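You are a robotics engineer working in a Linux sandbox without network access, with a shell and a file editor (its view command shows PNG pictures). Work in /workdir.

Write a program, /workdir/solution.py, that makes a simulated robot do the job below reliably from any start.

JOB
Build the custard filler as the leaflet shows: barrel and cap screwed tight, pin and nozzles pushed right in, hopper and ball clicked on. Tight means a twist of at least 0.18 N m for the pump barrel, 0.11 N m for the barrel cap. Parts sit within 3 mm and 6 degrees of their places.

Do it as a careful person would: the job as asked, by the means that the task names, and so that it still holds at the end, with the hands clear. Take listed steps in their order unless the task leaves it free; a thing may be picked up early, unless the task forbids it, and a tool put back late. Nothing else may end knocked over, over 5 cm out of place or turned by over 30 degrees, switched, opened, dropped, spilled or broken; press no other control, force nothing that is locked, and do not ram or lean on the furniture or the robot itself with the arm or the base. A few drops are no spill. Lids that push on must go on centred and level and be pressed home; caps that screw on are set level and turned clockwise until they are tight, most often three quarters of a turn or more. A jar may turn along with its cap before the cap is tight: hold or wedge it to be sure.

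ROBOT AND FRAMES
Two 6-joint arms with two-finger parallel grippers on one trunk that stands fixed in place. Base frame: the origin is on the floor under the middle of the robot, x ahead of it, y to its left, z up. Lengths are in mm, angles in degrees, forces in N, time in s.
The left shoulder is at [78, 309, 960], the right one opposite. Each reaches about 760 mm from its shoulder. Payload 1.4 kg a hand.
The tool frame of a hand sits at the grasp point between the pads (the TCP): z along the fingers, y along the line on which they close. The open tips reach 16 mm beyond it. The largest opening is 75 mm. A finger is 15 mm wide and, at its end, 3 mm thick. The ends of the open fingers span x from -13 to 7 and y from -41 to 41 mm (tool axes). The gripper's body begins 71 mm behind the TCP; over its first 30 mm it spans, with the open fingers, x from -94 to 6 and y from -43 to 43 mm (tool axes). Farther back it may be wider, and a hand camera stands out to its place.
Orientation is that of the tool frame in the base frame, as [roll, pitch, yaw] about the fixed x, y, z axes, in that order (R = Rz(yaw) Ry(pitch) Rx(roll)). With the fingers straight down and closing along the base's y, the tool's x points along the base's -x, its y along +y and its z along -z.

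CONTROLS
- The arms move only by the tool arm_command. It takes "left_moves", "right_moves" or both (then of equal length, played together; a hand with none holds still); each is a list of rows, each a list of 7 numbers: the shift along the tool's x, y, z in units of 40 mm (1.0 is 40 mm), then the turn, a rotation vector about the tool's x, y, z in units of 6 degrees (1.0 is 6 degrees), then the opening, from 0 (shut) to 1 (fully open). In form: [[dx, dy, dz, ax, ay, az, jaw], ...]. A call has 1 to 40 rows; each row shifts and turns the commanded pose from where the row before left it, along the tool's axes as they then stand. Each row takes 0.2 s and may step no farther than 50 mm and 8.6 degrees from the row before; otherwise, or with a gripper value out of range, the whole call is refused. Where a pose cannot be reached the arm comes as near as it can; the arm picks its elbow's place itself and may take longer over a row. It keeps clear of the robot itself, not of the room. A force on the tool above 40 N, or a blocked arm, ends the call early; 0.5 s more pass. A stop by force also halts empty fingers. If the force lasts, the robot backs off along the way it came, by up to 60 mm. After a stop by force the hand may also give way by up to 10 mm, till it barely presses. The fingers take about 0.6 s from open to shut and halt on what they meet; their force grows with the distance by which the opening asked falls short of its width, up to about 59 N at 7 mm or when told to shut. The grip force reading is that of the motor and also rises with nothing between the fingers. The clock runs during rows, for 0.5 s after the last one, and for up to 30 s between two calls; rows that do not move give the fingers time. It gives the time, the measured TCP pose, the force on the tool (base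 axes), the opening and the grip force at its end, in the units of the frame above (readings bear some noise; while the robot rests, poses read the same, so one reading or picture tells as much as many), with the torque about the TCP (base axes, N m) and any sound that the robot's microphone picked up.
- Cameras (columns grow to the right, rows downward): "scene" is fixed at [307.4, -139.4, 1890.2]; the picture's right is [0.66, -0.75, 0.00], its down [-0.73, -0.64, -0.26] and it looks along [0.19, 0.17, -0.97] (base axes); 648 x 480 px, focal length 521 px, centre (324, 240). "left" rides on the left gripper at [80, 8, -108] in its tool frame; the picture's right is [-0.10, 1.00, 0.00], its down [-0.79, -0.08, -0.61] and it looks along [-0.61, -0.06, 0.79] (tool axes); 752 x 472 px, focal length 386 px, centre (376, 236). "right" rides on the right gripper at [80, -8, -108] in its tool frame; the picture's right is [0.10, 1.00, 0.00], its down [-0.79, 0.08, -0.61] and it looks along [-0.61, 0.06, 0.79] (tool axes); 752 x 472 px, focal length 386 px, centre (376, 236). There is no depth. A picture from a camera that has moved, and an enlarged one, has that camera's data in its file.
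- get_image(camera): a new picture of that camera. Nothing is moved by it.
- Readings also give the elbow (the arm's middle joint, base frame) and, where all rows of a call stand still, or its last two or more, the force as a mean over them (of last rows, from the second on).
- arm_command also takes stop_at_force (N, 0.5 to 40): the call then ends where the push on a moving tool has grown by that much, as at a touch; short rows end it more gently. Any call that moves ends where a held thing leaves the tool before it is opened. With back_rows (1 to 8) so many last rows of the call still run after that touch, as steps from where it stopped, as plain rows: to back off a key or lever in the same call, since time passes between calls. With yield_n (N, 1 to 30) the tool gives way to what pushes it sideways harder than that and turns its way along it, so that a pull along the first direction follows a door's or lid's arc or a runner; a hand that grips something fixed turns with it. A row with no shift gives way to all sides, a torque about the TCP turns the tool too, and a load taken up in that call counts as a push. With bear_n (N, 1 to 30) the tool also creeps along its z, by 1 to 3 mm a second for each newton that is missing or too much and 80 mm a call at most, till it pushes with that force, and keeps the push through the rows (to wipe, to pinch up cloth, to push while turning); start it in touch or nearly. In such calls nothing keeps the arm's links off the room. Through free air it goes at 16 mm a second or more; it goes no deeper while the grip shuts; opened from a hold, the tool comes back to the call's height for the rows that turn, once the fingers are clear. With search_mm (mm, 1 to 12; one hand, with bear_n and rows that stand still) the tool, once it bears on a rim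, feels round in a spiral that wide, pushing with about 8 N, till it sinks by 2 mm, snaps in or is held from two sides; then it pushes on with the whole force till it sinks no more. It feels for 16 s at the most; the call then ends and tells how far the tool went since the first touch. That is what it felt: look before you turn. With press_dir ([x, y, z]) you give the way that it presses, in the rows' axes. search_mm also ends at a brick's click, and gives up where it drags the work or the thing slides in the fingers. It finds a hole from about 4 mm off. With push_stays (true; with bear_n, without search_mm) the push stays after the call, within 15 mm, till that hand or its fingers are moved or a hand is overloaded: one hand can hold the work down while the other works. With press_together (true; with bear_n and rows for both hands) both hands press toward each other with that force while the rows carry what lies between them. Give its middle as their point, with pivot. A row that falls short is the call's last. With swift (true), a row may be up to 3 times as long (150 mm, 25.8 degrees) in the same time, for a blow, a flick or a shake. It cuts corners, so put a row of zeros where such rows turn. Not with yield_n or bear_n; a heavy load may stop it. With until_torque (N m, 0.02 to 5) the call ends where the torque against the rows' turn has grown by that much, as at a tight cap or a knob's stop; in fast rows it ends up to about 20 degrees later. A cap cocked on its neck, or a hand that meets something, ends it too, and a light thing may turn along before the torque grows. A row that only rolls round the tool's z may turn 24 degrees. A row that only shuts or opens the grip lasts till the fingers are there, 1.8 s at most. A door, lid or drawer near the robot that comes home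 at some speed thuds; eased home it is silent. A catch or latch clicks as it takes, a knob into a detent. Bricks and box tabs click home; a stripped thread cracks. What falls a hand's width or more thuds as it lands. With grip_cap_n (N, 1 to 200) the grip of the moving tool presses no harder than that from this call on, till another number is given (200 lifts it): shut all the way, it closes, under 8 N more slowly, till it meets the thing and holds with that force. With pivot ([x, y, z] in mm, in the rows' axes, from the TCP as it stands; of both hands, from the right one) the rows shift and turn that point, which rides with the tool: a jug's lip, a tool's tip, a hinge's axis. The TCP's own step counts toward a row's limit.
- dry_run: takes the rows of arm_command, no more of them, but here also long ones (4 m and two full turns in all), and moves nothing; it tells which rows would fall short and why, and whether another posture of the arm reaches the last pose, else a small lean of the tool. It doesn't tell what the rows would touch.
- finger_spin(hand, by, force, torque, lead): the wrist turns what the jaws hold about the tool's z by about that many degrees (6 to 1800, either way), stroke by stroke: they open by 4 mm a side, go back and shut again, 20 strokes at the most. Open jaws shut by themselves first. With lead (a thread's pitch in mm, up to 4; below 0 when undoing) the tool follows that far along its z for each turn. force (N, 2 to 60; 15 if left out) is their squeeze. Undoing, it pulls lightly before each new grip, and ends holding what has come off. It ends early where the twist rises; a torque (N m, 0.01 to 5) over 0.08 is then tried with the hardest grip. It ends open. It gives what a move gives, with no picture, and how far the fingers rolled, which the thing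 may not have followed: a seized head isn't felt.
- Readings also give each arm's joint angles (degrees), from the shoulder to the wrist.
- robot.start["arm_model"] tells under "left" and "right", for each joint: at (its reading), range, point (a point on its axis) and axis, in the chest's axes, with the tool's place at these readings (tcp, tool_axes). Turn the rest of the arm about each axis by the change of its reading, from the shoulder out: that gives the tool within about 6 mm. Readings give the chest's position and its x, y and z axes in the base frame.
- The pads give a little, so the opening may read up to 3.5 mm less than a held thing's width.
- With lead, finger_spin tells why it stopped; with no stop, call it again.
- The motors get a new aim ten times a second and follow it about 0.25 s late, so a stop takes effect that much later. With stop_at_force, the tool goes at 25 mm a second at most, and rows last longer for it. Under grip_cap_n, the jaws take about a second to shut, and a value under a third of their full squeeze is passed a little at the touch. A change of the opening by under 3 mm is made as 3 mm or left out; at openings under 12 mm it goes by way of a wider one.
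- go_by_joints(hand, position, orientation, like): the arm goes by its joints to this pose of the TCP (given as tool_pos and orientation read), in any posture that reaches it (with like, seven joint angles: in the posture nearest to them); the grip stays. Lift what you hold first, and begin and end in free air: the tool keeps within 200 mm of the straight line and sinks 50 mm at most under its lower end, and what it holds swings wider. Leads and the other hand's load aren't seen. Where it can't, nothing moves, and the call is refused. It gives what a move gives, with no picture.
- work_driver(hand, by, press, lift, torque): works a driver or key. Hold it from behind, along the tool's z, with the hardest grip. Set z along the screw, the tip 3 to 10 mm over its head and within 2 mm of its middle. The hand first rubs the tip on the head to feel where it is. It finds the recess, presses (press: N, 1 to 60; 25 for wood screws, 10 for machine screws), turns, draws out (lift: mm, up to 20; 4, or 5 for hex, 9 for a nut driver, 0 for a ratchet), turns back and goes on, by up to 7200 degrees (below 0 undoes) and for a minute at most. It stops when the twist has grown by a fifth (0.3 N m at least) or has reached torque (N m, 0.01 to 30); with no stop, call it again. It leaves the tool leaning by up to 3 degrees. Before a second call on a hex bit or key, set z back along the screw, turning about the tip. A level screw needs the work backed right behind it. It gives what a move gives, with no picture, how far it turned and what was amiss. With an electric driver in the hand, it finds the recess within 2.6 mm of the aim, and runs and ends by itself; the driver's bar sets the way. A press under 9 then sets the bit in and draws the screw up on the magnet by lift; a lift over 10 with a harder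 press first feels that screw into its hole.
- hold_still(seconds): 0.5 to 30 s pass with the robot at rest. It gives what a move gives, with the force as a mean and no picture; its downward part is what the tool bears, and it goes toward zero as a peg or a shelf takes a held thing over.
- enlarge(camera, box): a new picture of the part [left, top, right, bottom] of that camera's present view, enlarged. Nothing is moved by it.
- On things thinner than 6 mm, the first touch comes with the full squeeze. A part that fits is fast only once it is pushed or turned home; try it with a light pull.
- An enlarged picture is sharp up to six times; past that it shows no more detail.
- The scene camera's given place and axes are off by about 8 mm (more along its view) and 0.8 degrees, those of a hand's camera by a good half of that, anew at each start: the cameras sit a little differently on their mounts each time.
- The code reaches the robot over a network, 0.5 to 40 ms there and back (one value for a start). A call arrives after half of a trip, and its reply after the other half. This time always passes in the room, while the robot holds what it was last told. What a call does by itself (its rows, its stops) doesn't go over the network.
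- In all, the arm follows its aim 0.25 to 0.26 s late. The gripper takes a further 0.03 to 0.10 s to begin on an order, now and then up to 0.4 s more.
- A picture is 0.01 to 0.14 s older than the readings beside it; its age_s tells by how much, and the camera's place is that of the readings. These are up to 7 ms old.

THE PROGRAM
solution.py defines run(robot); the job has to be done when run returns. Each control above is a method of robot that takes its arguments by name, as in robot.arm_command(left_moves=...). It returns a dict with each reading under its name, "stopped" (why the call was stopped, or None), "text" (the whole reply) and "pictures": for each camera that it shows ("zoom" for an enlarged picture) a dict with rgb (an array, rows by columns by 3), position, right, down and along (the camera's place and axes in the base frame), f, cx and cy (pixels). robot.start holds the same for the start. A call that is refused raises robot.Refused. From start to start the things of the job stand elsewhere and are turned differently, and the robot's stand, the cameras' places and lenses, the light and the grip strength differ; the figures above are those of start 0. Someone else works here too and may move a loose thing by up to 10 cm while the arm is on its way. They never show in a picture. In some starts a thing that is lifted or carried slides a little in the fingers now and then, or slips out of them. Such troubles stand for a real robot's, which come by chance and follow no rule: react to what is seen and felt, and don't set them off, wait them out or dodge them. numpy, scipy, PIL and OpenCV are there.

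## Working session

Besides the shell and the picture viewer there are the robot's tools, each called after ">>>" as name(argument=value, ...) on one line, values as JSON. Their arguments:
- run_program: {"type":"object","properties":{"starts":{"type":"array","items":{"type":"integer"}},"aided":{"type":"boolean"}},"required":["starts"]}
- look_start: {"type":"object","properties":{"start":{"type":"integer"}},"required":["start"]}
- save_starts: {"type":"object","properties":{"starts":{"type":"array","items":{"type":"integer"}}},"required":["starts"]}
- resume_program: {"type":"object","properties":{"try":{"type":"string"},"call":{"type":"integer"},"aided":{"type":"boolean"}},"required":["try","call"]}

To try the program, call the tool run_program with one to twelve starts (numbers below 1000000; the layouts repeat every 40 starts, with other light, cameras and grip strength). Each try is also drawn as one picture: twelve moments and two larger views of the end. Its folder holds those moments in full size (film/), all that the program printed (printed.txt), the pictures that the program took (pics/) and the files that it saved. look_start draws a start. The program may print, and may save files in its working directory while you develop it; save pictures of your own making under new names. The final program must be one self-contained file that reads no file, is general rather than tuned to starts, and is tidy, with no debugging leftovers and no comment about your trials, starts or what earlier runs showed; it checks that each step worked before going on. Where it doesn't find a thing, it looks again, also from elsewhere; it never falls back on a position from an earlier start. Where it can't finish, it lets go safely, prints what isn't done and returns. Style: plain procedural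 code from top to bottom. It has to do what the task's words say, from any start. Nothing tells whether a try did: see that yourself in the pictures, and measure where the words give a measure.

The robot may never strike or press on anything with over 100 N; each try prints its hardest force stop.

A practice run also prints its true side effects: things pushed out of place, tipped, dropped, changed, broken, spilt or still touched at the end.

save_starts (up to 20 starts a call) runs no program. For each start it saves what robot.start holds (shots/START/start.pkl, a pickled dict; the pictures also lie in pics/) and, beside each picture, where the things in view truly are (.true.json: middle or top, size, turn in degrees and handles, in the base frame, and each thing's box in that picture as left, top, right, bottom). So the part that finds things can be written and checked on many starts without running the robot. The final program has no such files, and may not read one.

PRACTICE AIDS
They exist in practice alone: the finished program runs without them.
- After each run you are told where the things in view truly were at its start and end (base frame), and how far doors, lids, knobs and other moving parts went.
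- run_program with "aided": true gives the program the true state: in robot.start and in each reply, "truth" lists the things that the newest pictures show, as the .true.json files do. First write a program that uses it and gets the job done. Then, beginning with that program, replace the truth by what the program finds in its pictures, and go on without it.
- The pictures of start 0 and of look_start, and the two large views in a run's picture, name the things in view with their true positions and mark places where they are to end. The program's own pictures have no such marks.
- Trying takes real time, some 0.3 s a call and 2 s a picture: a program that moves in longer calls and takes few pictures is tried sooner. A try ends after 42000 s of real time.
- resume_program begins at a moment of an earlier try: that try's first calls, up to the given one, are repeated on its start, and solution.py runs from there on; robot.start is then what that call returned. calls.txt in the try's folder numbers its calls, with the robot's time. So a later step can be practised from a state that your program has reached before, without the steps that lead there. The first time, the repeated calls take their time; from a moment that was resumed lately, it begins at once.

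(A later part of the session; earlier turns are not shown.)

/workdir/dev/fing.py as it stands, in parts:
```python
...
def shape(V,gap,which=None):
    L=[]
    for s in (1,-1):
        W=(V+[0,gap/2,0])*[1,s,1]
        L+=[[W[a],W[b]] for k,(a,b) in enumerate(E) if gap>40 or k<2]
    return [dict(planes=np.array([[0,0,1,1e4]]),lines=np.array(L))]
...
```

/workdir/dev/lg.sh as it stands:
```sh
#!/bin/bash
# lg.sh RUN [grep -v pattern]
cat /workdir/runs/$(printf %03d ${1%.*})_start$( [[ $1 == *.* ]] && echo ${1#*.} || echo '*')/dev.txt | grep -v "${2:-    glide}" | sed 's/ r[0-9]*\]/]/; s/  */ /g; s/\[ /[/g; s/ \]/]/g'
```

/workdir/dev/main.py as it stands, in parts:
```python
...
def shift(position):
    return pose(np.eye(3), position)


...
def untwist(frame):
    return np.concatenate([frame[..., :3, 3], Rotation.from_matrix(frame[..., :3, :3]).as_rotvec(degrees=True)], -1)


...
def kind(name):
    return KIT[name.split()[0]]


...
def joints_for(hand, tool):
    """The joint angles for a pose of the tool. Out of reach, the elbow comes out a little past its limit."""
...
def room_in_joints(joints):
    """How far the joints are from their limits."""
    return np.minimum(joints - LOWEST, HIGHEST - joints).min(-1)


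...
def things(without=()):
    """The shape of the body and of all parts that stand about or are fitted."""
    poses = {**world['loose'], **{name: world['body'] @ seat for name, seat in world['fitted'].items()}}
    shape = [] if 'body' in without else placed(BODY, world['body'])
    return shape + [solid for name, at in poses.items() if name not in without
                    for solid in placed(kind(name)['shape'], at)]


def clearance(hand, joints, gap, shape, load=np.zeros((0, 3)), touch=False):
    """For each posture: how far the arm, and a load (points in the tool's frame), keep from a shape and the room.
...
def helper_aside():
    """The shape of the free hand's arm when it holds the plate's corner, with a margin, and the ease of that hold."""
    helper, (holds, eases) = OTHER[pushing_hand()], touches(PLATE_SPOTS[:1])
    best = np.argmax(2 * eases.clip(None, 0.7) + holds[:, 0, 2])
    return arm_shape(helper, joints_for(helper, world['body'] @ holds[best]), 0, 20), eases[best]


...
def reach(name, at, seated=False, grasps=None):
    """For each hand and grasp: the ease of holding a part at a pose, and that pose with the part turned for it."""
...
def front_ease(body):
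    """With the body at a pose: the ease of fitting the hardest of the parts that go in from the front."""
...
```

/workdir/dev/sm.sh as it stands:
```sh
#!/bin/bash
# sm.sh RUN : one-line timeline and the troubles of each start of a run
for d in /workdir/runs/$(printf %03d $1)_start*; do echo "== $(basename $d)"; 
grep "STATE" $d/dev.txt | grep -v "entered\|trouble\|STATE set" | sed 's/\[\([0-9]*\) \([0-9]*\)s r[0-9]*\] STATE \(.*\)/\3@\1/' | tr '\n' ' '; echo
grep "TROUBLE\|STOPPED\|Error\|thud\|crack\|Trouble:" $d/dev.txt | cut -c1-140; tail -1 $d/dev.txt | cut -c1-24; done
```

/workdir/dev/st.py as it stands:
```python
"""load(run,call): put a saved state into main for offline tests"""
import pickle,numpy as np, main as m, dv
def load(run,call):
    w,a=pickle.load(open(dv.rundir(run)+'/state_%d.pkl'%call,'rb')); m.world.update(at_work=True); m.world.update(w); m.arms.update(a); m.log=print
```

```bash
cd /workdir/dev; ./sm.sh 083 2>&1 | cut -c1-220 | head -40; ./lg.sh 83.24 cat | grep -E "room|grasp|TROUBLE|STATE|holding|rescue" | cut -c1-170 | head -90
```

```text
./sm.sh: line 3: printf: 083: invalid octal number
== 000_start*
grep: /workdir/runs/000_start*/dev.txt: No such file or directory

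grep: /workdir/runs/000_start*/dev.txt: No such file or directory
tail: cannot open '/workdir/runs/000_start*/dev.txt' for reading: No such file or directory
[81 122s] STATE ready
[97 173s] room 8 [0.97 -0.26 0.] [42. -13.2 -0.8] [-0.45 -0.36 0.54]
[101 176s] room 8 [0.97 -0.26 0.] [40. -10. -3.1] [-8.78 5.2 -11.57]
[105 179s] room 9 [0.97 -0.26 0.] [39. -11.3 -3.5] [-9.39 -0.63 -10.41]
[109 182s] room 9 [0.97 -0.26 0.] [37. -7.9 -3.9] [-5.91 5.82 -13.03]
[113 185s] room 10 [0.97 -0.26 0.] [36. -9.5 -4.] [-10.33 -1.29 -12.23]
[117 188s] room 11 [0.97 -0.26 0.] [35.5 -9.7 -4.1] [-11.54 -1.22 -12.54]
[121 191s] room 11 [0.97 -0.26 0.] [28.1 2.7 -4.] [-5.72 4.63 -15.87]
[125 194s] room 12 [0.97 -0.26 0.] [26.1 1.6 -4.4] [-12.82 -1.36 -16.64]
[129 197s] room 12 [0.97 -0.26 0.] [23.9 1.7 -4.9] [-13.38 -2. -17.65]
[133 200s] room 12.0 [0.97 -0.26 0.] [23.2 1.7 -5.1] [-12.14 -2. -17.8]
[137 203s] room 12.0 [0.97 -0.26 0.] [22.5 1.7 -4.8] [-13.01 -2.66 -17.66]
[141 206s] room 12.0 [0.97 -0.26 0.] [21.8 1.7 -4.9] [-11.45 -2.7 -16.47]
[145 209s] room 12.0 [0.97 -0.26 0.] [20.4 1.8 -4.8] [-13.54 -1.81 -16.68]
[149 212s] room 11.9 [0.97 -0.26 0.] [19.8 1.7 -5.] [-13.16 -2.37 -17.04]
[153 215s] room 11.8 [0.97 -0.26 0.] [19.1 1.8 -4.9] [-12.85 -2.17 -17.01]
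[157 218s] room 11.8 [0.97 -0.26 0.] [18.3 2. -5.] [-12.33 -1.8 -16.75]
[161 221s] room 11.7 [0.97 -0.26 0.] [18.1 2. -5.1] [-10.83 -2.72 -16.47]
[165 224s] room 11.7 [0.97 -0.26 0.] [17.6 2.2 -4.9] [-12.35 -2.31 -16.35]
[169 227s] room 11.7 [0.97 -0.26 0.] [17.5 2.2 -4.8] [-12.57 -2.82 -16.03]
[173 230s] room 11.7 [0.97 -0.26 0.] [17.3 2.2 -4.8] [-12.24 -2.12 -15.91]
[177 233s] room 11.7 [0.97 -0.26 0.] [16.9 2.3 -5.2] [-11.33 -1.84 -15.9]
[181 236s] room 11.7 [0.97 -0.26 0.] [16.7 2.3 -5.1] [-10.41 -1.89 -15.46]
[185 238s] room 11.7 [0.97 -0.26 0.] [16.5 2.4 -5.] [-10.82 -1.87 -15.33]
[189 242s] room 11.6 [0.97 -0.26 0.] [16.5 2.4 -4.9] [-11.65 -2.21 -15.79]
[199 251s] room [18.9 -11.1 1.2 -0.1 0.2 -0.6] 0.309155426179804
[199 251s] STATE room
[199 251s] grasp ring 1 right tilt 30 3.3 True
[214 274s] grasp ring 1 right tilt 30 3.3 True
[248 314s] STATE entered ring 1
[254 318s] STATE ring 1
[254 318s] grasp ring 2 right tilt 46 3.02 True
[287 362s] STATE entered ring 2
[293 367s] STATE ring 2
[293 367s] grasp cone 1 right tilt 22 3.27 True
[326 408s] STATE entered cone 1
[333 418s] STATE cone 1
[333 418s] grasp cone 2 right tilt 22 3.07 True
[365 456s] STATE entered cone 2
[372 466s] STATE cone 2
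[372 466s] grasp barrel right tilt 54 3.18 True
[392 494s] grasp barrel right tilt 54 3.23 True
[432 536s] STATE entered barrel
[439 542s] STATE set barrel
[555 693s] STATE barrel
[555 693s] grasp spring right tilt 22 3.3 True
[576 716s] grasp spring right tilt 2 1.68 True
[611 759s] STATE entered spring
[625 773s] STATE spring
[625 773s] grasp piston right tilt 22 3.36 True
[646 804s] grasp piston right tilt 22 3.35 True
[678 835s] STATE entered piston
[686 842s] STATE piston
[686 842s] grasp cap right tilt 34 3.23 True
[717 880s] STATE entered cap
[728 890s] STATE set cap
[869 1079s] STATE cap
[869 1079s] grasp collar right tilt 22 3.01 True
[903 1119s] STATE entered collar
[911 1126s] STATE collar
[911 1126s] grasp handle right tilt 22 3.38 True
[948 1166s] STATE entered handle
[958 1174s] STATE handle
[958 1174s] grasp pin right tilt 30 2.58 True
[987 1208s] STATE entered pin
[992 1222s] holding 9.832140528355264 [9. -2.4 3.8 0.5 0.9 -0.6] [0.2 -2.1 15.6]
[1030 1282s] holding 9.694263527723171 [8.5 -2. 6.1 0.5 0.8 -0.5] [-0.3 -2.3 17.8]
[1064 1335s] STATE pin
[1064 1335s] grasp ball right tilt 22 3.3 True
[1094 1368s] STATE entered ball
[1107 1381s] STATE ball
[1107 1381s] grasp tray right tilt 26 2.65 True
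[1139 1420s] STATE entered tray
[1157 1440s] STATE tray
[1157 1440s] grasp nozzle 1 right tilt 10 0.91 False
[1170 1466s] grasp nozzle 1 right tilt 18 0.91 False
[1187 1495s] grasp nozzle 1 right tilt 14 0.91 False
[1200 1519s] grasp nozzle 1 right tilt 18 0.91 False
[1221 1553s] grasp nozzle 1 right tilt 46 2.79 True
[1241 1575s] grasp nozzle 1 right tilt 46 2.79 True
[1261 1594s] grasp nozzle 1 right tilt 46 2.79 True
[1274 1610s] grasp nozzle 1 right tilt 46 2.12 True
[1306 1654s] STATE entered nozzle 1
[1310 1668s] holding 10.121865895642134 [9. -2.4 5.8 0.3 0.1 -0.2] [1.9 -2.2 15.9]
[1356 1742s] holding 9.416194316924075 [13.1 -5.7 5.4 1.1 0.6 -0.9] [1.2 -1.8 17.8]
[1394 1801s] STATE nozzle 1
[1443 1906s] TROUBLE the nozzle 2 is out of reach 
[1443 1906s] STATE trouble
[1494 2032s] TROUBLE the nozzle 2 is out of reach 
[1494 2032s] STATE trouble
```

View /workdir/runs/083_start24/film.png

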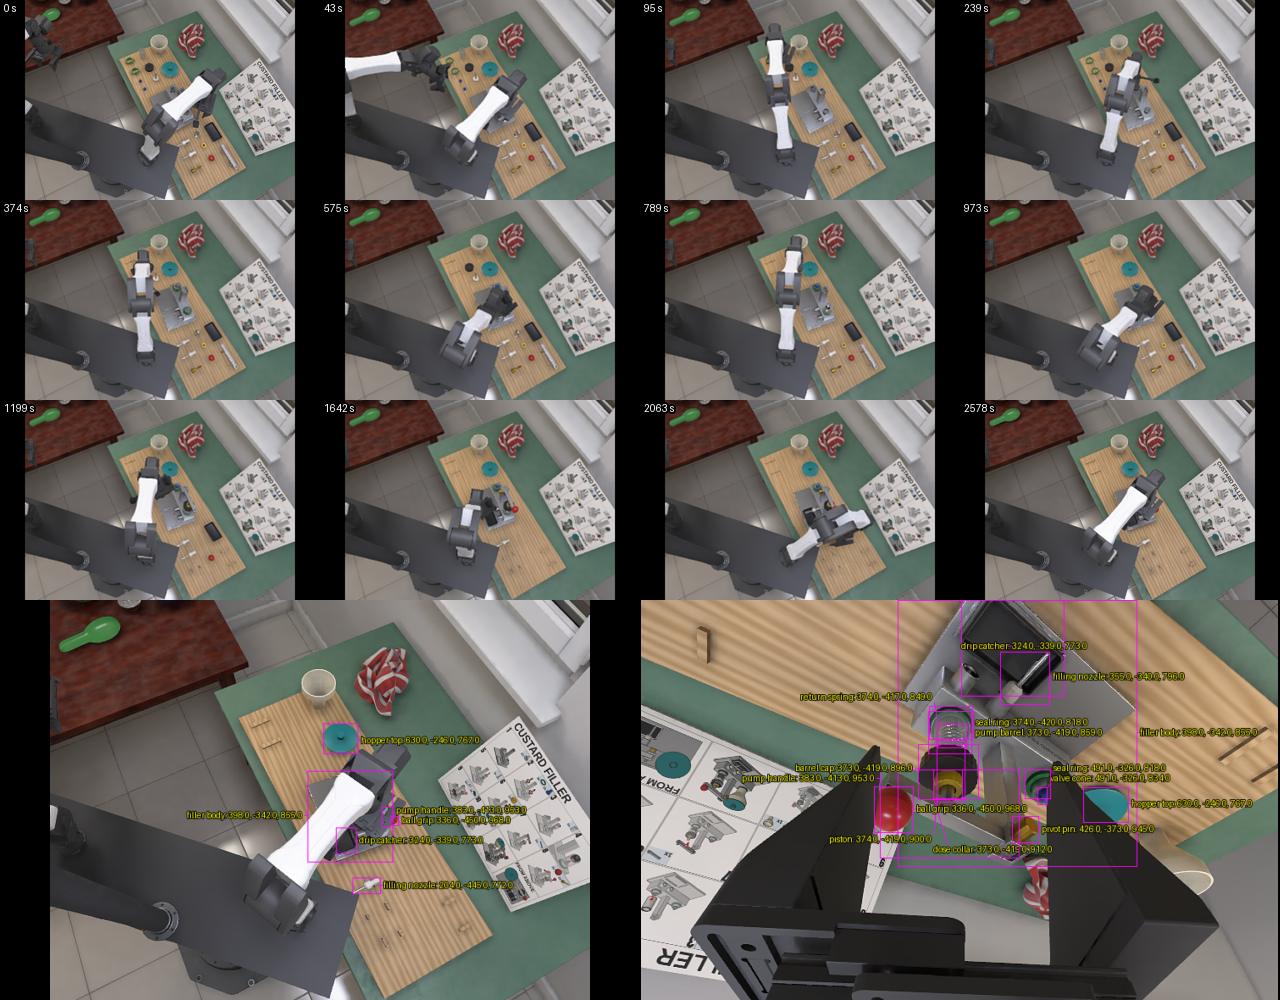

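```bash
cd /workdir/dev; ./sm.sh 83 2>&1 | cut -c1-200 | head -40; cat > t54.py <<'E'
import st, main as m, numpy as np
np.set_printoptions(linewidth=200,suppress=True,precision=2)
for call in (81,199,958,1064,1157,1394,1443):
    st.load('83.24',call); w=m.world
    print(call,'body',m.untwist(w['body']).round(1),'front',round(m.front_ease(w['body']),2),end=' ')
    for name in ('nozzle 1','nozzle 2'):
        if name in w['loose']:
            print(name,w['loose'][name][:3,3].round(),'src %.2f'%m.reach(name,w['loose'][name])[0].max(),'tgt %.2f'%m.reach(name,w['body']@m.shift(m.SEATS[name]),True)[0].max(),end=' ')
    print('helper %.2f'%m.helper_aside()[1])
E
python3 t54.py
```

```text
== 083_start20
ready@83 ring 1@124 ring 2@169 cone 1@206 cone 2@244 barrel@436 spring@482 piston@524 cap@707 collar@746 handle@795 pin@916 ball@958 tray@1022 nozzle 1@1092 nozzle 2@1203 hopper@1244 lid@1295 
[1298 1664s r2862]     g
== 083_start23
ready@75 ring 1@122 ring 2@174 cone 1@220 cone 2@278 barrel@474 spring@512 piston@559 cap@804 collar@843 handle@892 pin@1011 ball@1056 tray@1188 nozzle 1@1263 nozzle 2@1336 hopper@1391 lid@1440 
[574 711s r830] STOPPED stopped in row 4 (left hand): the held thing left the tool; the commanded pose is now the measured one
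[1443 1736s r2967]     g
== 083_start24
ready@81 room@199 ring 1@254 ring 2@293 cone 1@333 cone 2@372 barrel@555 spring@625 piston@686 cap@869 collar@911 handle@958 pin@1064 ball@1107 tray@1157 nozzle 1@1394 
[833 1037s r1381] STOPPED stopped in row 10 (right hand): the held thing left the tool; the commanded pose is now the measured one
[1443 1906s r3211] TROUBLE the nozzle 2 is out of reach 
[1494 2032s r3439] TROUBLE the nozzle 2 is out of reach 
[1545 2162s r3700] TROUBLE the nozzle 2 is out of reach 
[1596 2291s r3962] TROUBLE the nozzle 2 is out of reach 
[1643 2411s r4203] TROUBLE the nozzle 2 is out of reach 
[1694 2540s r4466] TROUBLE the nozzle 2 is out of reach 
[1697 2573s r4480]     g
== 083_start25
ready@84 ring 1@123 ring 2@173 cone 1@210 cone 2@247 barrel@430 spring@470 piston@514 cap@741 collar@779 handle@828 pin@937 ball@990 tray@1065 nozzle 1@1134 nozzle 2@1207 hopper@1261 lid@1324 
[1327 1596s r2693]     g
81 body [ 412.6 -362.6  742.3   -0.    -0.  -134.4] front -1.0 nozzle 1 [ 167. -511.  763.] src 1.11 tgt 0.33 nozzle 2 [ 212. -456.  763.] src 0.72 tgt 0.13 helper 0.73
199 body [ 425.6 -370.6  743.5    0.2    0.2 -141.1] front 0.31 nozzle 1 [ 167. -511.  763.] src 1.11 tgt 1.03 nozzle 2 [ 212. -456.  763.] src 0.72 tgt 0.52 helper 0.76
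958 body [ 426.3 -374.5  744.4   -0.4   -0.3 -141.8] front 0.26 nozzle 1 [ 167. -511.  763.] src 1.11 tgt 0.98 nozzle 2 [ 212. -456.  763.] src 0.78 tgt 0.26 helper 0.69
1064 body [ 425.2 -372.7  743.8   -0.5    0.3 -141.8] front 0.16 nozzle 1 [ 167. -511.  763.] src 1.11 tgt 0.98 nozzle 2 [ 212. -456.  763.] src 0.78 tgt 0.16 helper 0.69
1157 body [ 424.6 -372.8  743.8    0.1    0.  -141.7] front 0.32 nozzle 1 [ 167. -511.  763.] src 1.11 tgt 0.93 nozzle 2 [ 212. -456.  763.] src 0.78 tgt 0.32 helper 0.73
1394 body [ 424.7 -376.1  745.3   -0.4    0.7 -141.8] front -1.0 nozzle 2 [ 212. -456.  763.] src 0.78 tgt -1.00 helper 0.72
1443 body [ 424.7 -376.1  745.3   -0.4    0.7 -141.8] front -1.0 nozzle 2 [ 212. -454.  771.] src 0.75 tgt -1.00 helper 0.72
```

```bash
cd /workdir/dev; ./lg.sh 83.24 cat | grep -v -e glide -e runup -e trim | awk -F'[][ ]' '$2>=1157 && $2<=1400' | grep -v "fit body" | cut -c1-150 | awk 'NR<=125'
```

```text
[1157 1440s] look tray 
[1157 1440s] fit tray [1157] q 0.79 d [-1.2 -1.6 1.1 -0.9 -0.2 -0.]
[1157 1440s] SEATED tray 0.79 [-1.2 -1.7 1.2 -0.9 -0.2 -0.] verr 
[1157 1440s] STATE tray
[1157 1440s] grasp nozzle 1 right tilt 10 0.91 False
[1161 1457s] fit nozzle [1161] q 0.43 d [-3.6 6.9 3.8 -1.3 -1.2 1.3]
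[1161 1457s] fit nozzle [1161] q 0.41 d [-2.8 6.6 2.5 -3.6 -3.3 -0.1]
[1166 1461s] search ('nozzle 1',) 0.81 [2.759e+02 -7.970e+01 2.750e+01 3.800e+00 -2.300e+00 1.000e-01]
[1170 1466s] search ('nozzle 1',) 0.79 [276. -78.8 25.4 3.7 -2.1 0.7]
[1170 1466s] fit nozzle [1165] q 0.55 d [-0.1 -0.1 0.7 0.5 -0.3 0.]
[1170 1466s] fit nozzle [1169] q 0.50 d [-0. 0.7 -1.7 -0.4 0.1 0.6]
[1170 1466s] fit nozzle [1165] q 0.55 d [-0.2 -0.9 2.8 0.5 -0.5 -0.6]
[1170 1466s] fit nozzle [1169] q 0.50 d [-0. 0.7 -1.6 -0.4 0.1 0.6]
[1170 1466s] candidate nozzle 1 0 0.81 [np.float64(0.84), np.float64(0.84)]
[1170 1466s] grasp nozzle 1 right tilt 18 0.91 False
[1174 1483s] fit nozzle [1174] q 0.46 d [-0.5 -0.3 -1.7 0.3 0.3 0.4]
[1178 1487s] fit nozzle [1178] q 0.43 d [0.3 0.2 -2. -0.3 -0.4 -1.2]
[1178 1487s] fit nozzle [1178] q 0.44 d [0.9 -0.1 -3.4 -1.5 -2.4 -1.2]
[1183 1491s] search ('nozzle 1',) 0.80 [2.761e+02 -7.950e+01 2.690e+01 4.400e+00 -2.200e+00 1.000e-01]
[1187 1495s] search ('nozzle 1',) 0.78 [276. -78.9 25.5 4. -2.1 0.8]
[1187 1495s] fit nozzle [1182] q 0.53 d [-0. -0.2 0.9 -0.4 -0.3 0.1]
[1187 1495s] fit nozzle [1186] q 0.50 d [-0.3 0.6 -0.9 0.2 0. 0.7]
[1187 1495s] fit nozzle [1182] q 0.53 d [-0.1 -0.9 2.3 -0.5 -0.5 -0.7]
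[1187 1495s] fit nozzle [1186] q 0.51 d [-0.2 0.7 -1. 0.9 0.1 0.7]
[1187 1495s] candidate nozzle 1 0 0.8 [np.float64(0.84), np.float64(0.84)]
[1187 1495s] grasp nozzle 1 right tilt 14 0.91 False
[1191 1511s] fit nozzle [1191] q 0.42 d [-0.3 -0.1 -1.4 0.8 0.7 -1.]
[1191 1511s] fit nozzle [1191] q 0.42 d [-0.3 -0. -1.4 1.3 0.9 -1.1]
[1196 1515s] search ('nozzle 1',) 0.78 [2.759e+02 -8.000e+01 2.740e+01 3.500e+00 -1.100e+00 1.000e-01]
[1200 1519s] search ('nozzle 1',) 0.77 [275.9 -79.1 25.2 3.8 -2.1 0.7]
[1200 1519s] fit nozzle [1195] q 0.54 d [-0. 0. 0.2 0.4 -0.2 0.]
[1200 1519s] fit nozzle [1199] q 0.50 d [-0.2 0.6 -1.4 0. 0.1 0.7]
[1200 1519s] fit nozzle [1195] q 0.54 d [-0.1 -0.9 2.5 0. -0.5 -0.6]
[1200 1519s] fit nozzle [1199] q 0.50 d [-0.2 0.6 -1.3 0.2 0.1 0.7]
[1200 1519s] candidate nozzle 1 0 0.78 [np.float64(0.82), np.float64(0.82)]
[1200 1519s] grasp nozzle 1 right tilt 18 0.91 False
[1204 1536s] fit nozzle [1204] q 0.43 d [-0.3 -0.1 -1.2 -0. -0.1 -0.1]
[1204 1536s] fit nozzle [1204] q 0.43 d [-0.1 -0.2 -1.7 -0.1 -0.4 -0.3]
[1208 1539s] fit nozzle [1208] q 0.44 d [0.5 0.2 -1.9 0. -0.1 -1.]
[1208 1539s] fit nozzle [1208] q 0.43 d [0.7 0.1 -2.3 -0.2 -0.7 -1.]
[1210 1542s] pick miss [0.8 0. -0.2 -0.2 -0. 0.2]
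[1212 1543s] gap 20.8 for 19.8 [0.8 0. -0.5 -0.2 -0. 0.2]
[1215 1546s] fit nozzle [1215] q 0.38 d [0. 0. 0. 0. 0. -0.]
[1215 1546s] fit nozzle [1215] q 0.49 d [1.5 -0.1 -1.9 0.2 3. -0.6]
[1215 1546s] fit nozzle [1215] q 0.49 d [1.9 -0.1 -2.4 0.2 3.5 -0.6]
[1215 1546s] fit nozzle [1215] q 0.48 d [1.8 -0.1 -2.2 0.2 4.1 -0.7]
[1215 1546s] pinch nozzle 1 [-0.1 0.6 -1.7]
[1215 1546s] RESYNC [-0.1 -4.6 -2.2 6. -0.1 0.]
[1221 1553s] grasp nozzle 1 right tilt 46 2.79 True
[1225 1560s] fit nozzle [1225] q 0.59 d [2.1 -1.6 0.9 0.1 0.3 -2.2]
[1229 1563s] fit nozzle [1229] q 0.51 d [2.9 0.2 -1.6 1.5 2.9 1.1]
[1231 1566s] pick miss [-6. -5.5 -1. 0.5 -0.8 -0.8]
[1233 1568s] gap 18.5 for 19.8 [-9.6 -12.6 -1.1 1.8 -1.3 -2.2]
[1236 1570s] fit nozzle [1236] q 0.11 d [-0. 0. -0. -0. -0. -0.]
[1236 1570s] fit nozzle [1236] q 0.62 d [-2.9 0.4 -1. 0.5 -1.7 0.7]
[1236 1570s] pinch nozzle 1 [0.2 4.6 4.4]
[1241 1575s] grasp nozzle 1 right tilt 46 2.79 True
[1245 1579s] fit nozzle [1245] q 0.59 d [-7. -12.5 1.2 -1.4 -2.9 -1.1]
[1249 1582s] fit nozzle [1249] q 0.49 d [2.6 -0.8 -0.7 -0.2 -0.4 -0.4]
[1251 1585s] pick miss [-2.6 -2.3 0.5 0.5 -0.8 -0.9]
[1253 1587s] gap 21.8 for 19.8 [-6.7 -8.6 0.6 1.4 -1.5 -2.2]
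[1256 1589s] fit nozzle [1256] q 0.07 d [-0. 0. -0. 0. 0. -0.]
[1256 1589s] fit nozzle [1256] q 0.13 d [-1.3 -1.4 -0.7 0.6 -2.3 0.1]
[1256 1589s] fit nozzle [1256] q 0.31 d [-1.4 -1.8 -2.9 -0.5 6.5 -3.9]
[1256 1589s] fit nozzle [1256] q 0.28 d [-16.4 -1.6 -3.5 0.5 5.8 -4.]
[1261 1594s] grasp nozzle 1 right tilt 46 2.79 True
[1265 1598s] fit nozzle [1265] q 0.11 d [1.7 12.9 -0.4 -0.2 -0.3 0.9]
[1265 1598s] fit nozzle [1265] q 0.22 d [-1.4 -3.1 -4.7 10. 18.4 0.6]
[1270 1605s] search ('nozzle 1',) 0.78 [340.9 -47.1 15.6 0.9 -0.9 -3.6]
[1274 1610s] search ('nozzle 1',) 0.79 [341.1 -47.2 16.4 1.7 -1. -3.]
[1274 1610s] fit nozzle [1269] q 0.56 d [-0. -0. 0.1 -0. -0.2 -0.]
[1274 1610s] fit nozzle [1273] q 0.54 d [0.1 -0.2 1. 0.5 -0.2 0.5]
[1274 1610s] fit nozzle [1269] q 0.57 d [-0.4 -0.2 -0.2 -0.9 -0.1 -0.7]
[1274 1610s] fit nozzle [1273] q 0.54 d [0.1 -0.1 0.7 0.6 -0.2 0.5]
[1274 1610s] candidate nozzle 1 0 0.78 [np.float64(0.82), np.float64(0.82)]
[1274 1610s] grasp nozzle 1 right tilt 46 2.12 True
[1278 1619s] fit nozzle [1278] q 0.51 d [1. -0.6 2.5 0.9 0.8 -0.6]
[1282 1622s] fit nozzle [1282] q 0.45 d [2.7 -1.1 -1.4 3. 2.7 1.3]
[1284 1625s] pick miss [-5. -1.4 -2.3 0.3 -0.2 -0.3]
[1286 1626s] gap 18.5 for 19.8 [-11.5 -4.2 -1.6 0.4 -1.4 -1.3]
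[1289 1629s] fit nozzle [1289] q 0.12 d [-0. -0. 0. -0. 0. 0.]
[1289 1629s] fit nozzle [1289] q 0.29 d [0.2 1.6 0.3 0.7 2. 1.6]
[1289 1629s] fit nozzle [1289] q 0.47 d [-0.4 0.7 -1.6 2.3 -7.4 5.]
[1289 1629s] fit nozzle [1289] q 0.58 d [0.5 0.4 -4. 3.3 -9.8 5.6]
[1289 1629s] pinch nozzle 1 [-0. 9. 6.5]
[1294 1642s] fit nozzle [1294] q 0.12 d [0. 0. 0. 0. 0. -0.]
[1294 1642s] fit nozzle [1294] q 0.55 d [0.7 1.2 -1. -0.9 0.2 -0.4]
[1294 1642s] look nozzle 1 [-1.7 -46.7 -2.7 -0.1 0.9 0.8] verr 
[1300 1647s] fit nozzle [1300] q 0.15 d [0. 0. 0. 0. -0. -0.]
[1300 1647s] fit nozzle [1300] q 0.54 d [0.1 1.1 -0.2 -0.4 0.1 0.1]
[1300 1647s] look nozzle 1 [-0.2 -31.4 3. -8.4 0.6 0.4] verr 
[1301 1649s] dip 0.0 [-0.5 -22.7 2. -9.1 -0.5 0.7]
[1302 1650s] wipe [0.7 -23.6 4.7 -9.4 -0.7 0.5]
[1303 1653s] straight [1.4 -19.6 -0.1 -1.8 -0.7 0.4]
[1306 1654s] fit nozzle [1306] q 0.16 d [0. 0. -0. -0. -0. -0.]
[1306 1654s] fit nozzle [1306] q 0.59 d [-0. 1.2 0.2 -0.6 -0.9 -0.1]
[1306 1654s] look nozzle 1 [0.4 -20.5 -0.3 -0.9 -0.3 1.1] verr 
[1306 1654s] STATE entered nozzle 1
[1310 1668s] holding 10.121865895642134 [9. -2.4 5.8 0.3 0.1 -0.2] [1.9 -2.2 15.9]
[1311 1673s] rock [-0. -18.8 0.2 -0.3 -0.2 0.1]
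[1314 1674s] fit nozzle [1314] q 0.18 d [0. -0. 0. -0. -0. -0.]
[1314 1674s] fit nozzle [1314] q 0.60 d [0.1 1.1 -0.1 -0.5 -0.3 -0.1]
[1314 1674s] look nozzle 1 [0.1 -20.4 -0.5 -0. 0.1 0.5] verr 
[1314 1674s] PUSH 4 [0.1 -20.4 -0.5 -0. 0.1 0.5] [-4.16 2.67 0.54] 25
[1315 1679s] rock [-0.8 -19. 0.2 -0.1 -0.3 0.4]
[1318 1680s] fit nozzle [1318] q 0.15 d [-0. 0. 0. -0. -0. -0.]
[1318 1680s] fit nozzle [1318] q 0.60 d [0. 1.1 0. -0.4 0.1 0.1]
[1318 1680s] look nozzle 1 [0.1 -19. -0.1 -0.3 0. 0.4] verr 
[1318 1680s] PUSH 8 [0.1 -19. -0.1 -0.3 0. 0.4] [-6.22 5.38 0.67] 28
[1319 1685s] rock [-0.3 -16.2 0.6 0.2 -0.2 0.]
[1322 1686s] fit nozzle [1322] q 0.14 d [-0. 0. -0. -0. -0. -0.]
[1322 1686s] fit nozzle [1322] q 0.59 d [-0.1 1.1 0.2 -0.4 0.5 0.1]
[1322 1686s] look nozzle 1 [0.1 -16.7 0.1 -0.4 0. 0.2] verr 
[1322 1686s] PUSH 12 [0.1 -16.7 0.1 -0.4 0. 0.2] [-9.42 7.8 -0.23] 29
[1323 1691s] rock [0. -10.3 1.1 0.9 -0.4 -0.4]
[1326 1692s] fit nozzle [1326] q 0.12 d [0. 0. 0. -0. -0. -0.]
[1326 1692s] fit nozzle [1326] q 0.56 d [0.1 1.1 -0. -0.7 1.6 -0.3]
[1326 1692s] look nozzle 1 [0.2 -11.1 0.4 -0.8 0. 0.5] verr 
[1326 1692s] PUSH 16 [0.2 -11.1 0.4 -0.8 0. 0.5] [-9.83 9.6 -2.86] 31
[1327 1696s] rock [0.7 -8.2 0. -0.2 -0.3 -0.2]
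[1330 1698s] fit nozzle [1330] q 0.13 d [-0. 0. 0. -0. -0. -0.]
[1330 1698s] fit nozzle [1330] q 0.57 d [0. 1. -0.1 -0.3 0.1 0.2]
[1330 1698s] look nozzle 1 [0.2 -9.5 0.2 -0.3 -0. -0.] verr 
[1330 1698s] PUSH 16 [0.2 -9.5 0.2 -0.3 -0. -0.] [-11.72 10.27 -1.34] 30
[1342 1718s] look nozzle 1 
```

```bash
cd /workdir/dev; cat > t55.py <<'E'
import st, main as m, numpy as np, sys
np.set_printoptions(linewidth=220,suppress=True,precision=0)
st.load('83.24',int(sys.argv[1])); w=m.world; name='nozzle 2'; hand='right'
part=m.kind(name); at=w['body']@m.shift(m.SEATS[name])
steps=np.outer([part['drop'],part['entry']+10],-at[:3,:3]@part['way'])
poses=at@part['turns']; tools=m.shift(steps)@(poses@part['grasps'][:,None])[:,:,None]
J=m.joints_for(hand,tools); room=m.room_in_joints(J).min(-1)
helper=m.helper_aside()[0]; S=list(m.STAND)
def cl(shape,stand):
    m.STAND[:]=stand; 
    return m.clearance(hand,J.reshape(-1,6),part['width']+8,shape,touch=True).reshape(J.shape[:3]).min(-1)
A=cl(m.things([name]),[]); B=cl([m.box(0,1,0,1,0,1)],S); C=cl(helper,[]); m.STAND[:]=S
tilts=list(range(-22,55,4)); rolls=np.arange(-60,61,5)
which=np.minimum(J-m.LOWEST,m.HIGHEST-J).min(-2).argmin(-1)
for nm,T in (('joint room',room),('which',which),('things',A),('stand',B),('helper',C)):
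    print(nm, rolls[4:21])
    for g in range(6,20): print('%4d'%tilts[g],T[g,4:21].round().astype(int))
E
python3 t55.py 1394; python3 - <<'E'
import pickle,re
L=pickle.load(open('/workdir/runs/083_start24/log.pkl','rb'))
for n,name,k,r in L:
    t=r.get('text','')
    ls=[l for l in t.split('\n') if 'out of reach' in l or 'itself' in l]
    if ls: print(n,name,list(k)[:1],r.get('stopped'),[l[50:260] for l in ls])
E
```

```text
joint room [-40 -35 -30 -25 -20 -15 -10  -5   0   5  10  15  20  25  30  35  40]
   2 [19 24 29 34 39 43 47 46 43 40 38 35 33 31 29 28 27]
   6 [22 28 33 37 42 46 47 43 40 37 34 31 29 27 25 24 22]
  10 [25 31 36 41 46 47 43 40 37 33 30 28 25 23 21 19 18]
  14 [28 34 39 44 48 44 40 37 33 30 27 24 21 19 17 15 14]
  18 [31 36 42 47 45 41 38 34 30 27 24 21 18 15 13 11  9]
  22 [33 39 44 47 43 39 35 31 27 24 20 17 14 12  9  7  5]
  26 [36 41 47 44 40 36 32 28 24 21 17 14 11  8  6  3  1]
  30 [38 44 46 42 38 33 29 25 21 18 14 11  8  5  2  0 -2]
  34 [40 42 44 39 35 31 27 23 19 15 11  8  5  1 -1 -4 -6]
  38 [37 39 41 37 33 28 24 20 16 12  9  5  2 -2 -5 -7 -9]
  42 [ 34  36  39  35  30  26  22  18  14  10   6   3  -1  -4  -7 -10 -12]
  46 [ 31  33  36  33  28  24  20  16  12   8   4   0  -3  -7 -10 -13 -33]
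  50 [ 28  30  32  30  26  22  18  14  10   6   2  -2  -5  -9 -12 -25 -67]
  54 [ 25  27  29  28  24  20  16  12   8   4   0  -3  -7 -10 -13 -53 -84]
which [-40 -35 -30 -25 -20 -15 -10  -5   0   5  10  15  20  25  30  35  40]
   2 [3 3 3 3 3 3 3 2 2 2 2 2 2 2 2 2 2]
   6 [3 3 3 3 3 3 2 2 2 2 2 2 2 2 2 2 2]
  10 [3 3 3 3 3 2 2 2 2 2 2 2 2 2 2 2 2]
  14 [3 3 3 3 2 2 2 2 2 2 2 2 2 2 2 2 2]
  18 [3 3 3 3 2 2 2 2 2 2 2 2 2 2 2 2 2]
  22 [3 3 3 2 2 2 2 2 2 2 2 2 2 2 2 2 2]
  26 [3 3 3 2 2 2 2 2 2 2 2 2 2 2 2 2 2]
  30 [3 3 2 2 2 2 2 2 2 2 2 2 2 2 2 2 2]
  34 [4 4 2 2 2 2 2 2 2 2 2 2 2 2 2 2 2]
  38 [4 4 2 2 2 2 2 2 2 2 2 2 2 2 2 2 2]
  42 [4 4 4 2 2 2 2 2 2 2 2 2 2 2 2 2 2]
  46 [4 4 4 2 2 2 2 2 2 2 2 2 2 2 2 2 3]
  50 [4 4 4 2 2 2 2 2 2 2 2 2 2 2 2 3 3]
  54 [4 4 4 2 2 2 2 2 2 2 2 2 2 2 2 3 3]
things [-40 -35 -30 -25 -20 -15 -10  -5   0   5  10  15  20  25  30  35  40]
   2 [-33 -35 -48 -38 -38 -41 -33 -30 -27 -27 -32 -40 -49 -35 -17 -11  -2]
   6 [-24 -30 -35 -32 -38 -35 -28 -23 -23 -23 -22 -34 -37 -28 -15 -10  -1]
  10 [-19 -25 -22 -22 -36 -30 -22 -21 -21 -19 -21 -35 -40 -30 -15  -5   1]
  14 [-19 -20 -20 -19 -33 -26 -18 -16 -14 -16 -16 -27 -32 -25 -12   3   5]
  18 [-12 -12 -12 -17 -19 -20 -16 -11 -10  -9 -10 -15 -19 -15  -9   7   8]
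  22 [ -9 -10  -8  -8 -10 -10  -9  -7  -6  -8  -8  -9  -8  -6  -3   6   8]
  26 [-6 -5 -9 -7 -8 -8 -7 -8 -8 -7 -7 -8 -5 -2  6 11  8]
  30 [ 1 -1 -6 -8 -7 -9 -8 -7 -8 -9 -7 -6  1  3 11 11  8]
  34 [ 4  5  1 -3 -5 -6 -5 -5 -6 -6 -3  1  5 10 12 10  8]
  38 [ 5 10  8  4  1  0  1  1 -1  1  5  8 11 13 11  9  7]
  42 [ 3  8 11 11  8  7  8  8  7  8 11 15 14 12 10  9  7]
  46 [ 2  6 10 12 13 14 15 15 14 15 17 15 13 11  9  8  6]
  50 [ 2  5  9 10 12 14 16 17 17 17 16 14 12 10  8  7  5]
  54 [ 4  5  7  9 11 13 15 16 17 16 14 13 11  9  7  6  4]
stand [-40 -35 -30 -25 -20 -15 -10  -5   0   5  10  15  20  25  30  35  40]
   2 [ 36  36  36  36  36  36  36  35  27  19  11   2  -5 -13 -20 -27 -34]
   6 [ 36  36  36  36  36  36  36  29  22  14   6  -2  -9 -16 -23 -30 -36]
  10 [ 36  36  36  36  36  36  31  24  17   9   2  -5 -12 -19 -26 -32 -38]
  14 [ 36  36  36  36  36  32  25  19  12   5  -2  -9 -15 -21 -28 -33 -39]
  18 [ 36  36  36  36  32  26  20  14   7   1  -5 -11 -17 -23 -29 -34 -39]
  22 [ 36  36  36  31  26  20  15   9   3  -2  -8 -14 -19 -25 -30 -35 -39]
  26 [ 36  33  29  25  20  15  10   5   0  -6 -11 -16 -21 -25 -30 -34 -39]
  30 [ 30  26  22  18  14  10   5   1  -4  -8 -13 -17 -22 -26 -30 -34 -37]
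  34 [ 22  19  16  12   9   5   1  -3  -7 -10 -14 -18 -22 -25 -29 -32 -35]
  38 [ 15  12   9   7   4   1  -3  -6  -9 -12 -15 -19 -22 -28 -34 -35 -33]
  42 [  8   6   3   1  -1  -4  -6  -9 -11 -14 -16 -19 -26 -35 -40 -39 -45]
  46 [  1  -1  -2  -4  -5  -7  -9 -11 -13 -14 -16 -20 -31 -39 -42 -47 -55]
  50 [ -5  -6  -7  -8  -9  -9  -9  -9 -10 -16 -20 -24 -33 -39 -45 -55 -63]
  54 [  2   2   2   1   1   1   1  -1  -6 -15 -25 -29 -34 -38 -50 -60 -69]
helper [-40 -35 -30 -25 -20 -15 -10  -5   0   5  10  15  20  25  30  35  40]
   2 [-1  5 11 36 36 36 36 36 36 36 36 36 36 36 36 36 36]
   6 [-7  0  8 35 36 36 36 36 36 36 36 36 36 36 36 36 36]
  10 [-11  -2   8  18  36  36  36  36  36  36  36  36  36  36  36  36  36]
  14 [-15  -7   5  17  33  36  36  36  36  36  36  36  36  36  36  36  36]
  18 [-27 -19  -6   8  24  36  36  36  36  36  36  36  36  36  36  36  36]
  22 [-41 -30 -16   1  18  34  36  36  36  36  36  36  36  36  36  36  36]
  26 [-53 -40 -24  -6  11  25  36  36  36  36  36  36  36  36  36  36  36]
  30 [-62 -46 -28 -10   3  16  35  36  36  36  36  36  36  36  36  36  36]
  34 [-59 -46 -29 -17  -6   4  13  36  36  36  36  36  36  36  36  36  36]
  38 [-59 -45 -28 -15  -7  -3  11  36  36  36  36  36  36  36  36  36  36]
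  42 [-63 -48 -32 -15  -4   4  13  36  36  36  36  36  36  36  36  36  36]
  46 [-58 -47 -33 -19  -9   0  15  36  36  36  36  36  36  36  36  36  36]
  50 [-52 -44 -31 -17 -11   3  18  36  36  36  36  36  36  36  36  36  36]
  54 [-50 -38 -26 -16  -6   7  22  29  29  29  29  29  29  29  29  28  28]
```

```bash
cd /workdir/dev; for v in 12 14 16; do echo "== v$v"; awk '/^def make_room/,/^def ease_off|^def build|^def run/' src_v$v/h_job.py | grep -v "#dev" | head -42; done; cd /workdir/runs; ls -d 0[67]* 08* | tr '\n' ' '
```

```text
== v12
def make_room():
    """Draws the body a little aside, by its post, where the robot's own stand is too close to its front."""
    if front_ease(world['body']) > 0.3:
        return
    middle, edges = world['board'] @ shift(-45 * Y), outline(BODY[:2], 500 * Z, 10)[0]
    goals = [shift(32 * turn(Z, heading)[:3, 0]) @ middle @ turn(Z, yaw) @ inverse(middle) @ world['board']
             for heading in (-40, 0, 40) for yaw in (-18, 0, 18)]
    goal = max(goals, key=lambda at: min(front_ease(at), distance(things(['body']), carried(at, edges)).min() / 25))
    hand = nearer_hand(goal[:3, 3])
    tools = np.array([grasp_at((0, 0, 182), heading, tilt, True) for heading in (0, 180) for tilt in (6, 18, 30)])
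    tool = tools[ease(hand, np.array([world['body'], goal]) @ tools[:, None], 52, things(['body'])).argmax()]
    open_jaw(hand, 52)
    come_near(hand, 'handle', shift(40 * Z) @ tool)
    look(hand, 'handle')
    glide(hand, world['body'] @ tool, 40)
    shut_jaw(hand, 60)
    glide(hand, shift(20 * Z) @ tool_of(hand), 20)
    glide(hand, shift(20 * Z) @ goal @ tool, 20)
    lag = untwist(inverse(goal) @ tool_of(hand) @ inverse(tool))
    glide(hand, shift(20 * Z) @ goal @ twist(-0.5 * lag * [1, 1, 0, 0, 0, 1]) @ tool, 20)
    relax(hand)
    world['body'] = goal @ twist(untwist(inverse(goal) @ tool_of(hand) @ inverse(tool)) * [1, 1, 0, 0, 0, 1])
    open_jaw(hand, 52)
    glide(hand, shift(40 * Z) @ tool_of(hand))
    look(hand, 'handle', 6)


def ease_off():
== v14
def make_room():
    """Draws the body a little aside, by its post, where the robot's own stand is too close to its front."""
    if front_ease(world['body']) > 0.3:
        return
    middle, edges = world['board'] @ shift(-45 * Y), outline(BODY[:2], 500 * Z, 10)[0]
    goals = [shift(32 * turn(Z, heading)[:3, 0]) @ middle @ turn(Z, yaw) @ inverse(middle) @ world['board']
             for heading in (-40, 0, 40) for yaw in (-18, 0, 18)]
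    goal = max(goals, key=lambda at: min(front_ease(at), distance(things(['body']), carried(at, edges)).min() / 25))
    hand = nearer_hand(goal[:3, 3])
    tools = np.array([grasp_at((0, 0, 182), heading, tilt, True) for heading in (0, 180) for tilt in (6, 18, 30)])
    tool = tools[ease(hand, np.array([world['body'], goal]) @ tools[:, None], 52, things(['body'])).argmax()]
    open_jaw(hand, 52)
    come_near(hand, 'handle', shift(40 * Z) @ tool)
    look(hand, 'handle')
    glide(hand, world['body'] @ tool, 40)
    shut_jaw(hand, 60)
    glide(hand, shift(20 * Z) @ tool_of(hand), 20)
    glide(hand, shift(20 * Z) @ goal @ tool, 20)
    lag = untwist(inverse(goal) @ tool_of(hand) @ inverse(tool))
    glide(hand, shift(20 * Z) @ goal @ twist(-0.5 * lag * [1, 1, 0, 0, 0, 1]) @ tool, 20)
    relax(hand)
    world['body'] = goal @ twist(untwist(inverse(goal) @ tool_of(hand) @ inverse(tool)) * [1, 1, 0, 0, 0, 1])
    open_jaw(hand, 52)
    glide(hand, shift(40 * Z) @ tool_of(hand))
    look(hand, 'handle', 6)


def ease_off():
== v16
def make_room():
    """Slides the body a little aside where the robot's own stand is too close to its front.

    The hand draws it by its inlet, and takes some of its weight off the board.
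    """
    if front_ease(world['body']) > 0.3:
        return
    middle, inlet, edges = -45 * Y, (INLET, 0, 66), outline(BODY[:2], 500 * Z, 10)[0]
    goals = [shift(36 * turn(Z, heading)[:3, 0]) @ world['board'] @ shift(middle) @ turn(Z, yaw) @ shift(-middle)
             for heading in (-60, -30, 0, 30, 60) for yaw in (-16, -10, 0, 10, 16)]
    goal = max(goals, key=lambda at: min(front_ease(at), distance(things(['body']), carried(at, edges)).min() / 25))
    goal = shift(0.2 * carried(goal - world['board'], middle)) @ goal  # the arm flexes by that much under the pull
    hand, force = nearer_hand(goal[:3, 3]), 10
    tools = np.array([grasp_at(inlet, heading, tilt, True) for heading in range(0, 360, 10) for tilt in (6, 18, 30)])
    reach_down(hand, 'ring 1', tools, 3 * ease(hand, goal @ tools[:, None], 52, things(['body'])) - tools[:, 2, 2], 52)
    shut_jaw(hand, 60)
    try:
        for _ in range(24):
            before, here = tool_of(hand), carried(world['body'], inlet)
            way, spin = carried(goal - world['body'], middle) * [1, 1, 0], untwist(goal @ inverse(world['body']))[5]
            if length(way) < 3:
                break
            push(hand, shift(here) @ turn(Z, np.clip(2 * spin, -12, 12)) @ shift(-here) @ before, here,
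                 np.outer(force - np.array([2, 1, 0, 0, 0]), way / length(way)) + min(force + 1, 14) * Z)
            world['body'] = shift((tool_of(hand) - before)[:3, 3] * [1, 1, 0]) @ world['body']
            look(hand, 'ring 1', 4)
            if carried(goal - world['body'], middle) @ way < 0:
                break
            force = raised(hand, force, 1.5 * (length(carried(world['body'], inlet) - here) < 3))
            if not arms[hand]['aim_known']:
                set_aim(hand, resting(hand))
    finally:
        relax(hand)
        open_jaw(hand, 52)
    glide(hand, shift(40 * Z) @ tool_of(hand))
    look(hand, 'ring 1', 4)
    if front_ease(world['body']) < 0.3:
        raise Trouble('the body still stands too close')


def ease_off():
060_start17 061_start12 061_start19 061_start4 061_start7 062_start0 062_start1 062_start2 062_start3 062_start4 062_start5 062_start6 062_start7 063_start11 063_start13 063_start8 063_start9 064_start11 064_start13 064_start8 064_start9 065_start14 065_start15 065_start16 065_start18 066_start44 066_start55 066_start57 066_start58 067_start4 068_start41 068_start44 068_start46 068_start57 069_start44 069_start53 069_start55 069_start57 070_start57 071_start57 072_start57 073_start57 074_start57 075_start44 076_start57 077_start44 078_start57 079_start57 080_start57 081_start44 082_start20 082_start21 082_start22 082_start23 082_start24 082_start25 082_start26 082_start27 083_start20 083_start23 083_start24 083_start25 
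```

```bash
cd /workdir/dev; ./lg.sh 83.24 cat | awk -F'[][ ]' '$2>=1205 && $2<=1256' | grep -v " fit " | cut -c1-200; python3 - <<'E'
import pickle,re,numpy as np
L=pickle.load(open('/workdir/runs/083_start24/log.pkl','rb'))
for n,name,k,r in L:
    if 1208<n<1235 and name=='arm_command': print(n,len(k['right_moves']),np.round(r['right_tool_pos']),np.delete(r['right_joint angles'],2),r['right_force'],r['right_finger_gap'])
E
```

```text
[1205 1537s] runup [1.2 0.8 1.5 1. 1.1 1.2] [[0.3, 0.2, 1.1], [0.8, 1.2, -0.0]]
[1206 1538s] glide [0.6 1.5 1.2 -2.6 0.9 1.] err [0.08 0.03 0.05 0.03 -0.04 -0.12] aim-read [0.27 0.32 0.24 0.05 0.38 0.51] L
[1209 1541s] glide [-0.1 3.1 0.8 -3.9 -0.3 0.7] err [-0.01 0.16 -0.29 0.13 -0.06 -0.16] aim-read [-0.3 0.47 -0.07 0.17 -0.69 0.4] 
[1210 1542s] pick miss [0.8 0. -0.2 -0.2 -0. 0.2]
[1212 1543s] gap 20.8 for 19.8 [0.8 0. -0.5 -0.2 -0. 0.2]
[1213 1545s] glide [0. -4.1 -1.2 5.2 0. 0.] err [-0. -3.79 -1.07 4.91 -0. -0.07] aim-read [-0.09 -4.61 -2.21 6. -0.11 0.01] 
[1215 1546s] pinch nozzle 1 [-0.1 0.6 -1.7]
[1215 1546s] RESYNC [-0.1 -4.6 -2.2 6. -0.1 0.]
[1218 1550s] glide [-0. 4.5 2. -8.1 0.3 -0.2] err [-0.03 1.73 0.81 -2.88 0.1 -0.03] aim-read [-0.05 2.04 1.03 -2.83 0.49 -0.42] 
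[1221 1553s] glide [0. -4.6 -1.2 5.9 0. 0.] err [-0. 0.08 0.5 -0.41 -0. -0.09] aim-read [-0.07 -0.74 -0.64 0.69 -0.06 -0.01] 
[1221 1553s] grasp nozzle 1 right tilt 46 2.79 True
[1226 1561s] runup [0.5 1.2 0.8 1.1 0.7 0.4] [[0.6, 0.1, 0.9], [0.6, 1.2, 0.2]]
[1227 1562s] glide [0.2 3.7 0.7 -4.5 0.6 0.3] err [-0.1 0.11 -0.12 0.04 -0.03 -0.28] aim-read [-0.05 0.75 -0.01 -0.19 0.37 -0.04] L
[1230 1565s] glide [2.7 4.8 -0.8 -3.2 3.3 0.7] err [0.33 -0.04 0.66 0.15 0.39 0.04] aim-read [0.38 0.67 -0.59 -0.06 0.77 0.28] 
[1231 1566s] pick miss [-6. -5.5 -1. 0.5 -0.8 -0.8]
[1233 1568s] gap 18.5 for 19.8 [-9.6 -12.6 -1.1 1.8 -1.3 -2.2]
[1234 1569s] glide [0. -6.6 -1.5 8.2 0. 0.] err [-0. 0.1 0.58 -0.52 -0.05 -0.08] aim-read [-0.12 -0.47 -0.68 0.42 -0.19 -0.26] 
[1236 1570s] pinch nozzle 1 [0.2 4.6 4.4]
[1237 1571s] glide [0. 5.3 1.9 -7. -0.1 -0.1] err [0.05 0.03 0.19 -0.53 -0.05 0.12] aim-read [-0.06 0.74 0.23 -0.74 -0.14 0.03] 
[1241 1575s] glide [0. -8.9 -2.4 11.3 0. 0.] err [0. 0.53 0.46 -0.69 -0. -0.12] aim-read [-0.18 -0.05 -0.8 0.25 -0.15 -0.29] 
[1241 1575s] grasp nozzle 1 right tilt 46 2.79 True
[1246 1580s] runup [1.4 1.1 1.2 1.2 0.9 1.6] [[0.9, 0.0, 0.6], [0.5, 1.3, 0.7]]
[1247 1582s] glide [0.6 3.3 1. -4.6 0.7 1.3] err [-0.03 -0.31 0.2 0.3 -0.12 -0.48] aim-read [0.1 0.59 0.23 -0.41 0.21 -0.04] L
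[1250 1584s] glide [0.3 4.5 1.6 -7. -0.3 0.7] err [0.03 0.12 0.46 -0.28 0.35 0.2] aim-read [0.14 0.82 0.62 -0.79 -0.42 0.33] 
[1251 1585s] pick miss [-2.6 -2.3 0.5 0.5 -0.8 -0.9]
[1253 1587s] gap 21.8 for 19.8 [-6.7 -8.6 0.6 1.4 -1.5 -2.2]
[1254 1588s] glide [0. -6.8 -1.2 8.1 0. 0.] err [0. 0.31 0.55 -0.29 0.02 -0.19] aim-read [-0.27 -0.27 -0.63 0.46 -0.24 -0.35] 
1209 4 [ 158. -506.  785.] [-60.2  29.7 120.1  44.1  91.7 -15.9] [-0.1, 0.3, 0.2] 36.9
1210 2 [ 158. -506.  780.] [-60.3  30.5 120.1  43.2  91.5 -16. ] [0.4, -0.6, 0.0] 36.9
1211 1 [ 158. -506.  781.] [-60.3  30.5 120.1  43.3  91.6 -16. ] [0.4, -0.2, -0.7] 36.9
1212 1 [ 158. -506.  781.] [-60.2  30.5 120.1  43.3  91.7 -16. ] [1.8, 1.3, -0.2] 20.8
1213 4 [ 159. -506.  782.] [-60.2  30.2 120.   43.6  91.7 -15.9] [-0.5, 2.1, -20.4] 20.8
1217 6 [ 141. -551.  795.] [-61.   32.4 113.4  47.9  99.  -35.5] [1.0, -1.5, -0.4] 18.7
1218 6 [ 142. -554.  773.] [-61.   35.1 114.6  42.6  99.2 -35.7] [1.3, 2.4, 8.3] 18.7
1219 1 [ 142. -553.  775.] [-60.8  35.  114.6  43.1  99.2 -35.6] [-0.5, 1.5, -1.5] 18.7
1220 1 [ 142. -553.  775.] [-60.8  35.  114.5  43.   99.2 -35.4] [-1.2, 1.4, -0.4] 29.6
1221 4 [ 143. -554.  807.] [-60.7  30.3 112.8  49.3  99.1 -35.3] [-0.1, -0.5, -1.4] 29.6
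1222 1 [ 144. -556.  808.] [-60.6  30.3 112.4  49.7  99.1 -35.3] [0.4, 0.2, -0.7] 37.7
1223 18 [ 125. -547.  826.] [-94.9   1.2 147.6  16.5  46.4 -63.2] [0.6, -1.7, -0.7] 37.7
1226 3 [ 128. -548.  809.] [-93.9   4.2 150.6   7.8  47.1 -59.6] [-0.1, -0.1, 1.2] 37.7
1227 3 [ 129. -549.  795.] [-93.6   7.7 151.4   3.3  47.7 -59. ] [-1.5, 0.2, 1.4] 37.7
1230 4 [ 131. -556.  779.] [-9.13e+01  1.25e+01  1.50e+02 -1.00e-01  5.06e+01 -5.83e+01] [-0.3, 1.8, 1.1] 37.7
1231 2 [ 132. -557.  776.] [-90.9  13.5 150.1  -1.6  50.6 -58.3] [0.1, 1.0, 2.6] 37.4
1232 1 [ 132. -558.  777.] [-91.   13.4 150.   -1.3  50.5 -58.3] [0.7, 1.5, 0.6] 37.7
1233 1 [ 130. -565.  778.] [-91.2  13.4 149.9  -3.   50.9 -58.7] [0.3, -0.7, 0.3] 18.5
1234 4 [ 130. -567.  806.] [-91.2   6.7 147.8   5.7  50.9 -58.6] [0.8, -0.4, -2.3] 18.5
```

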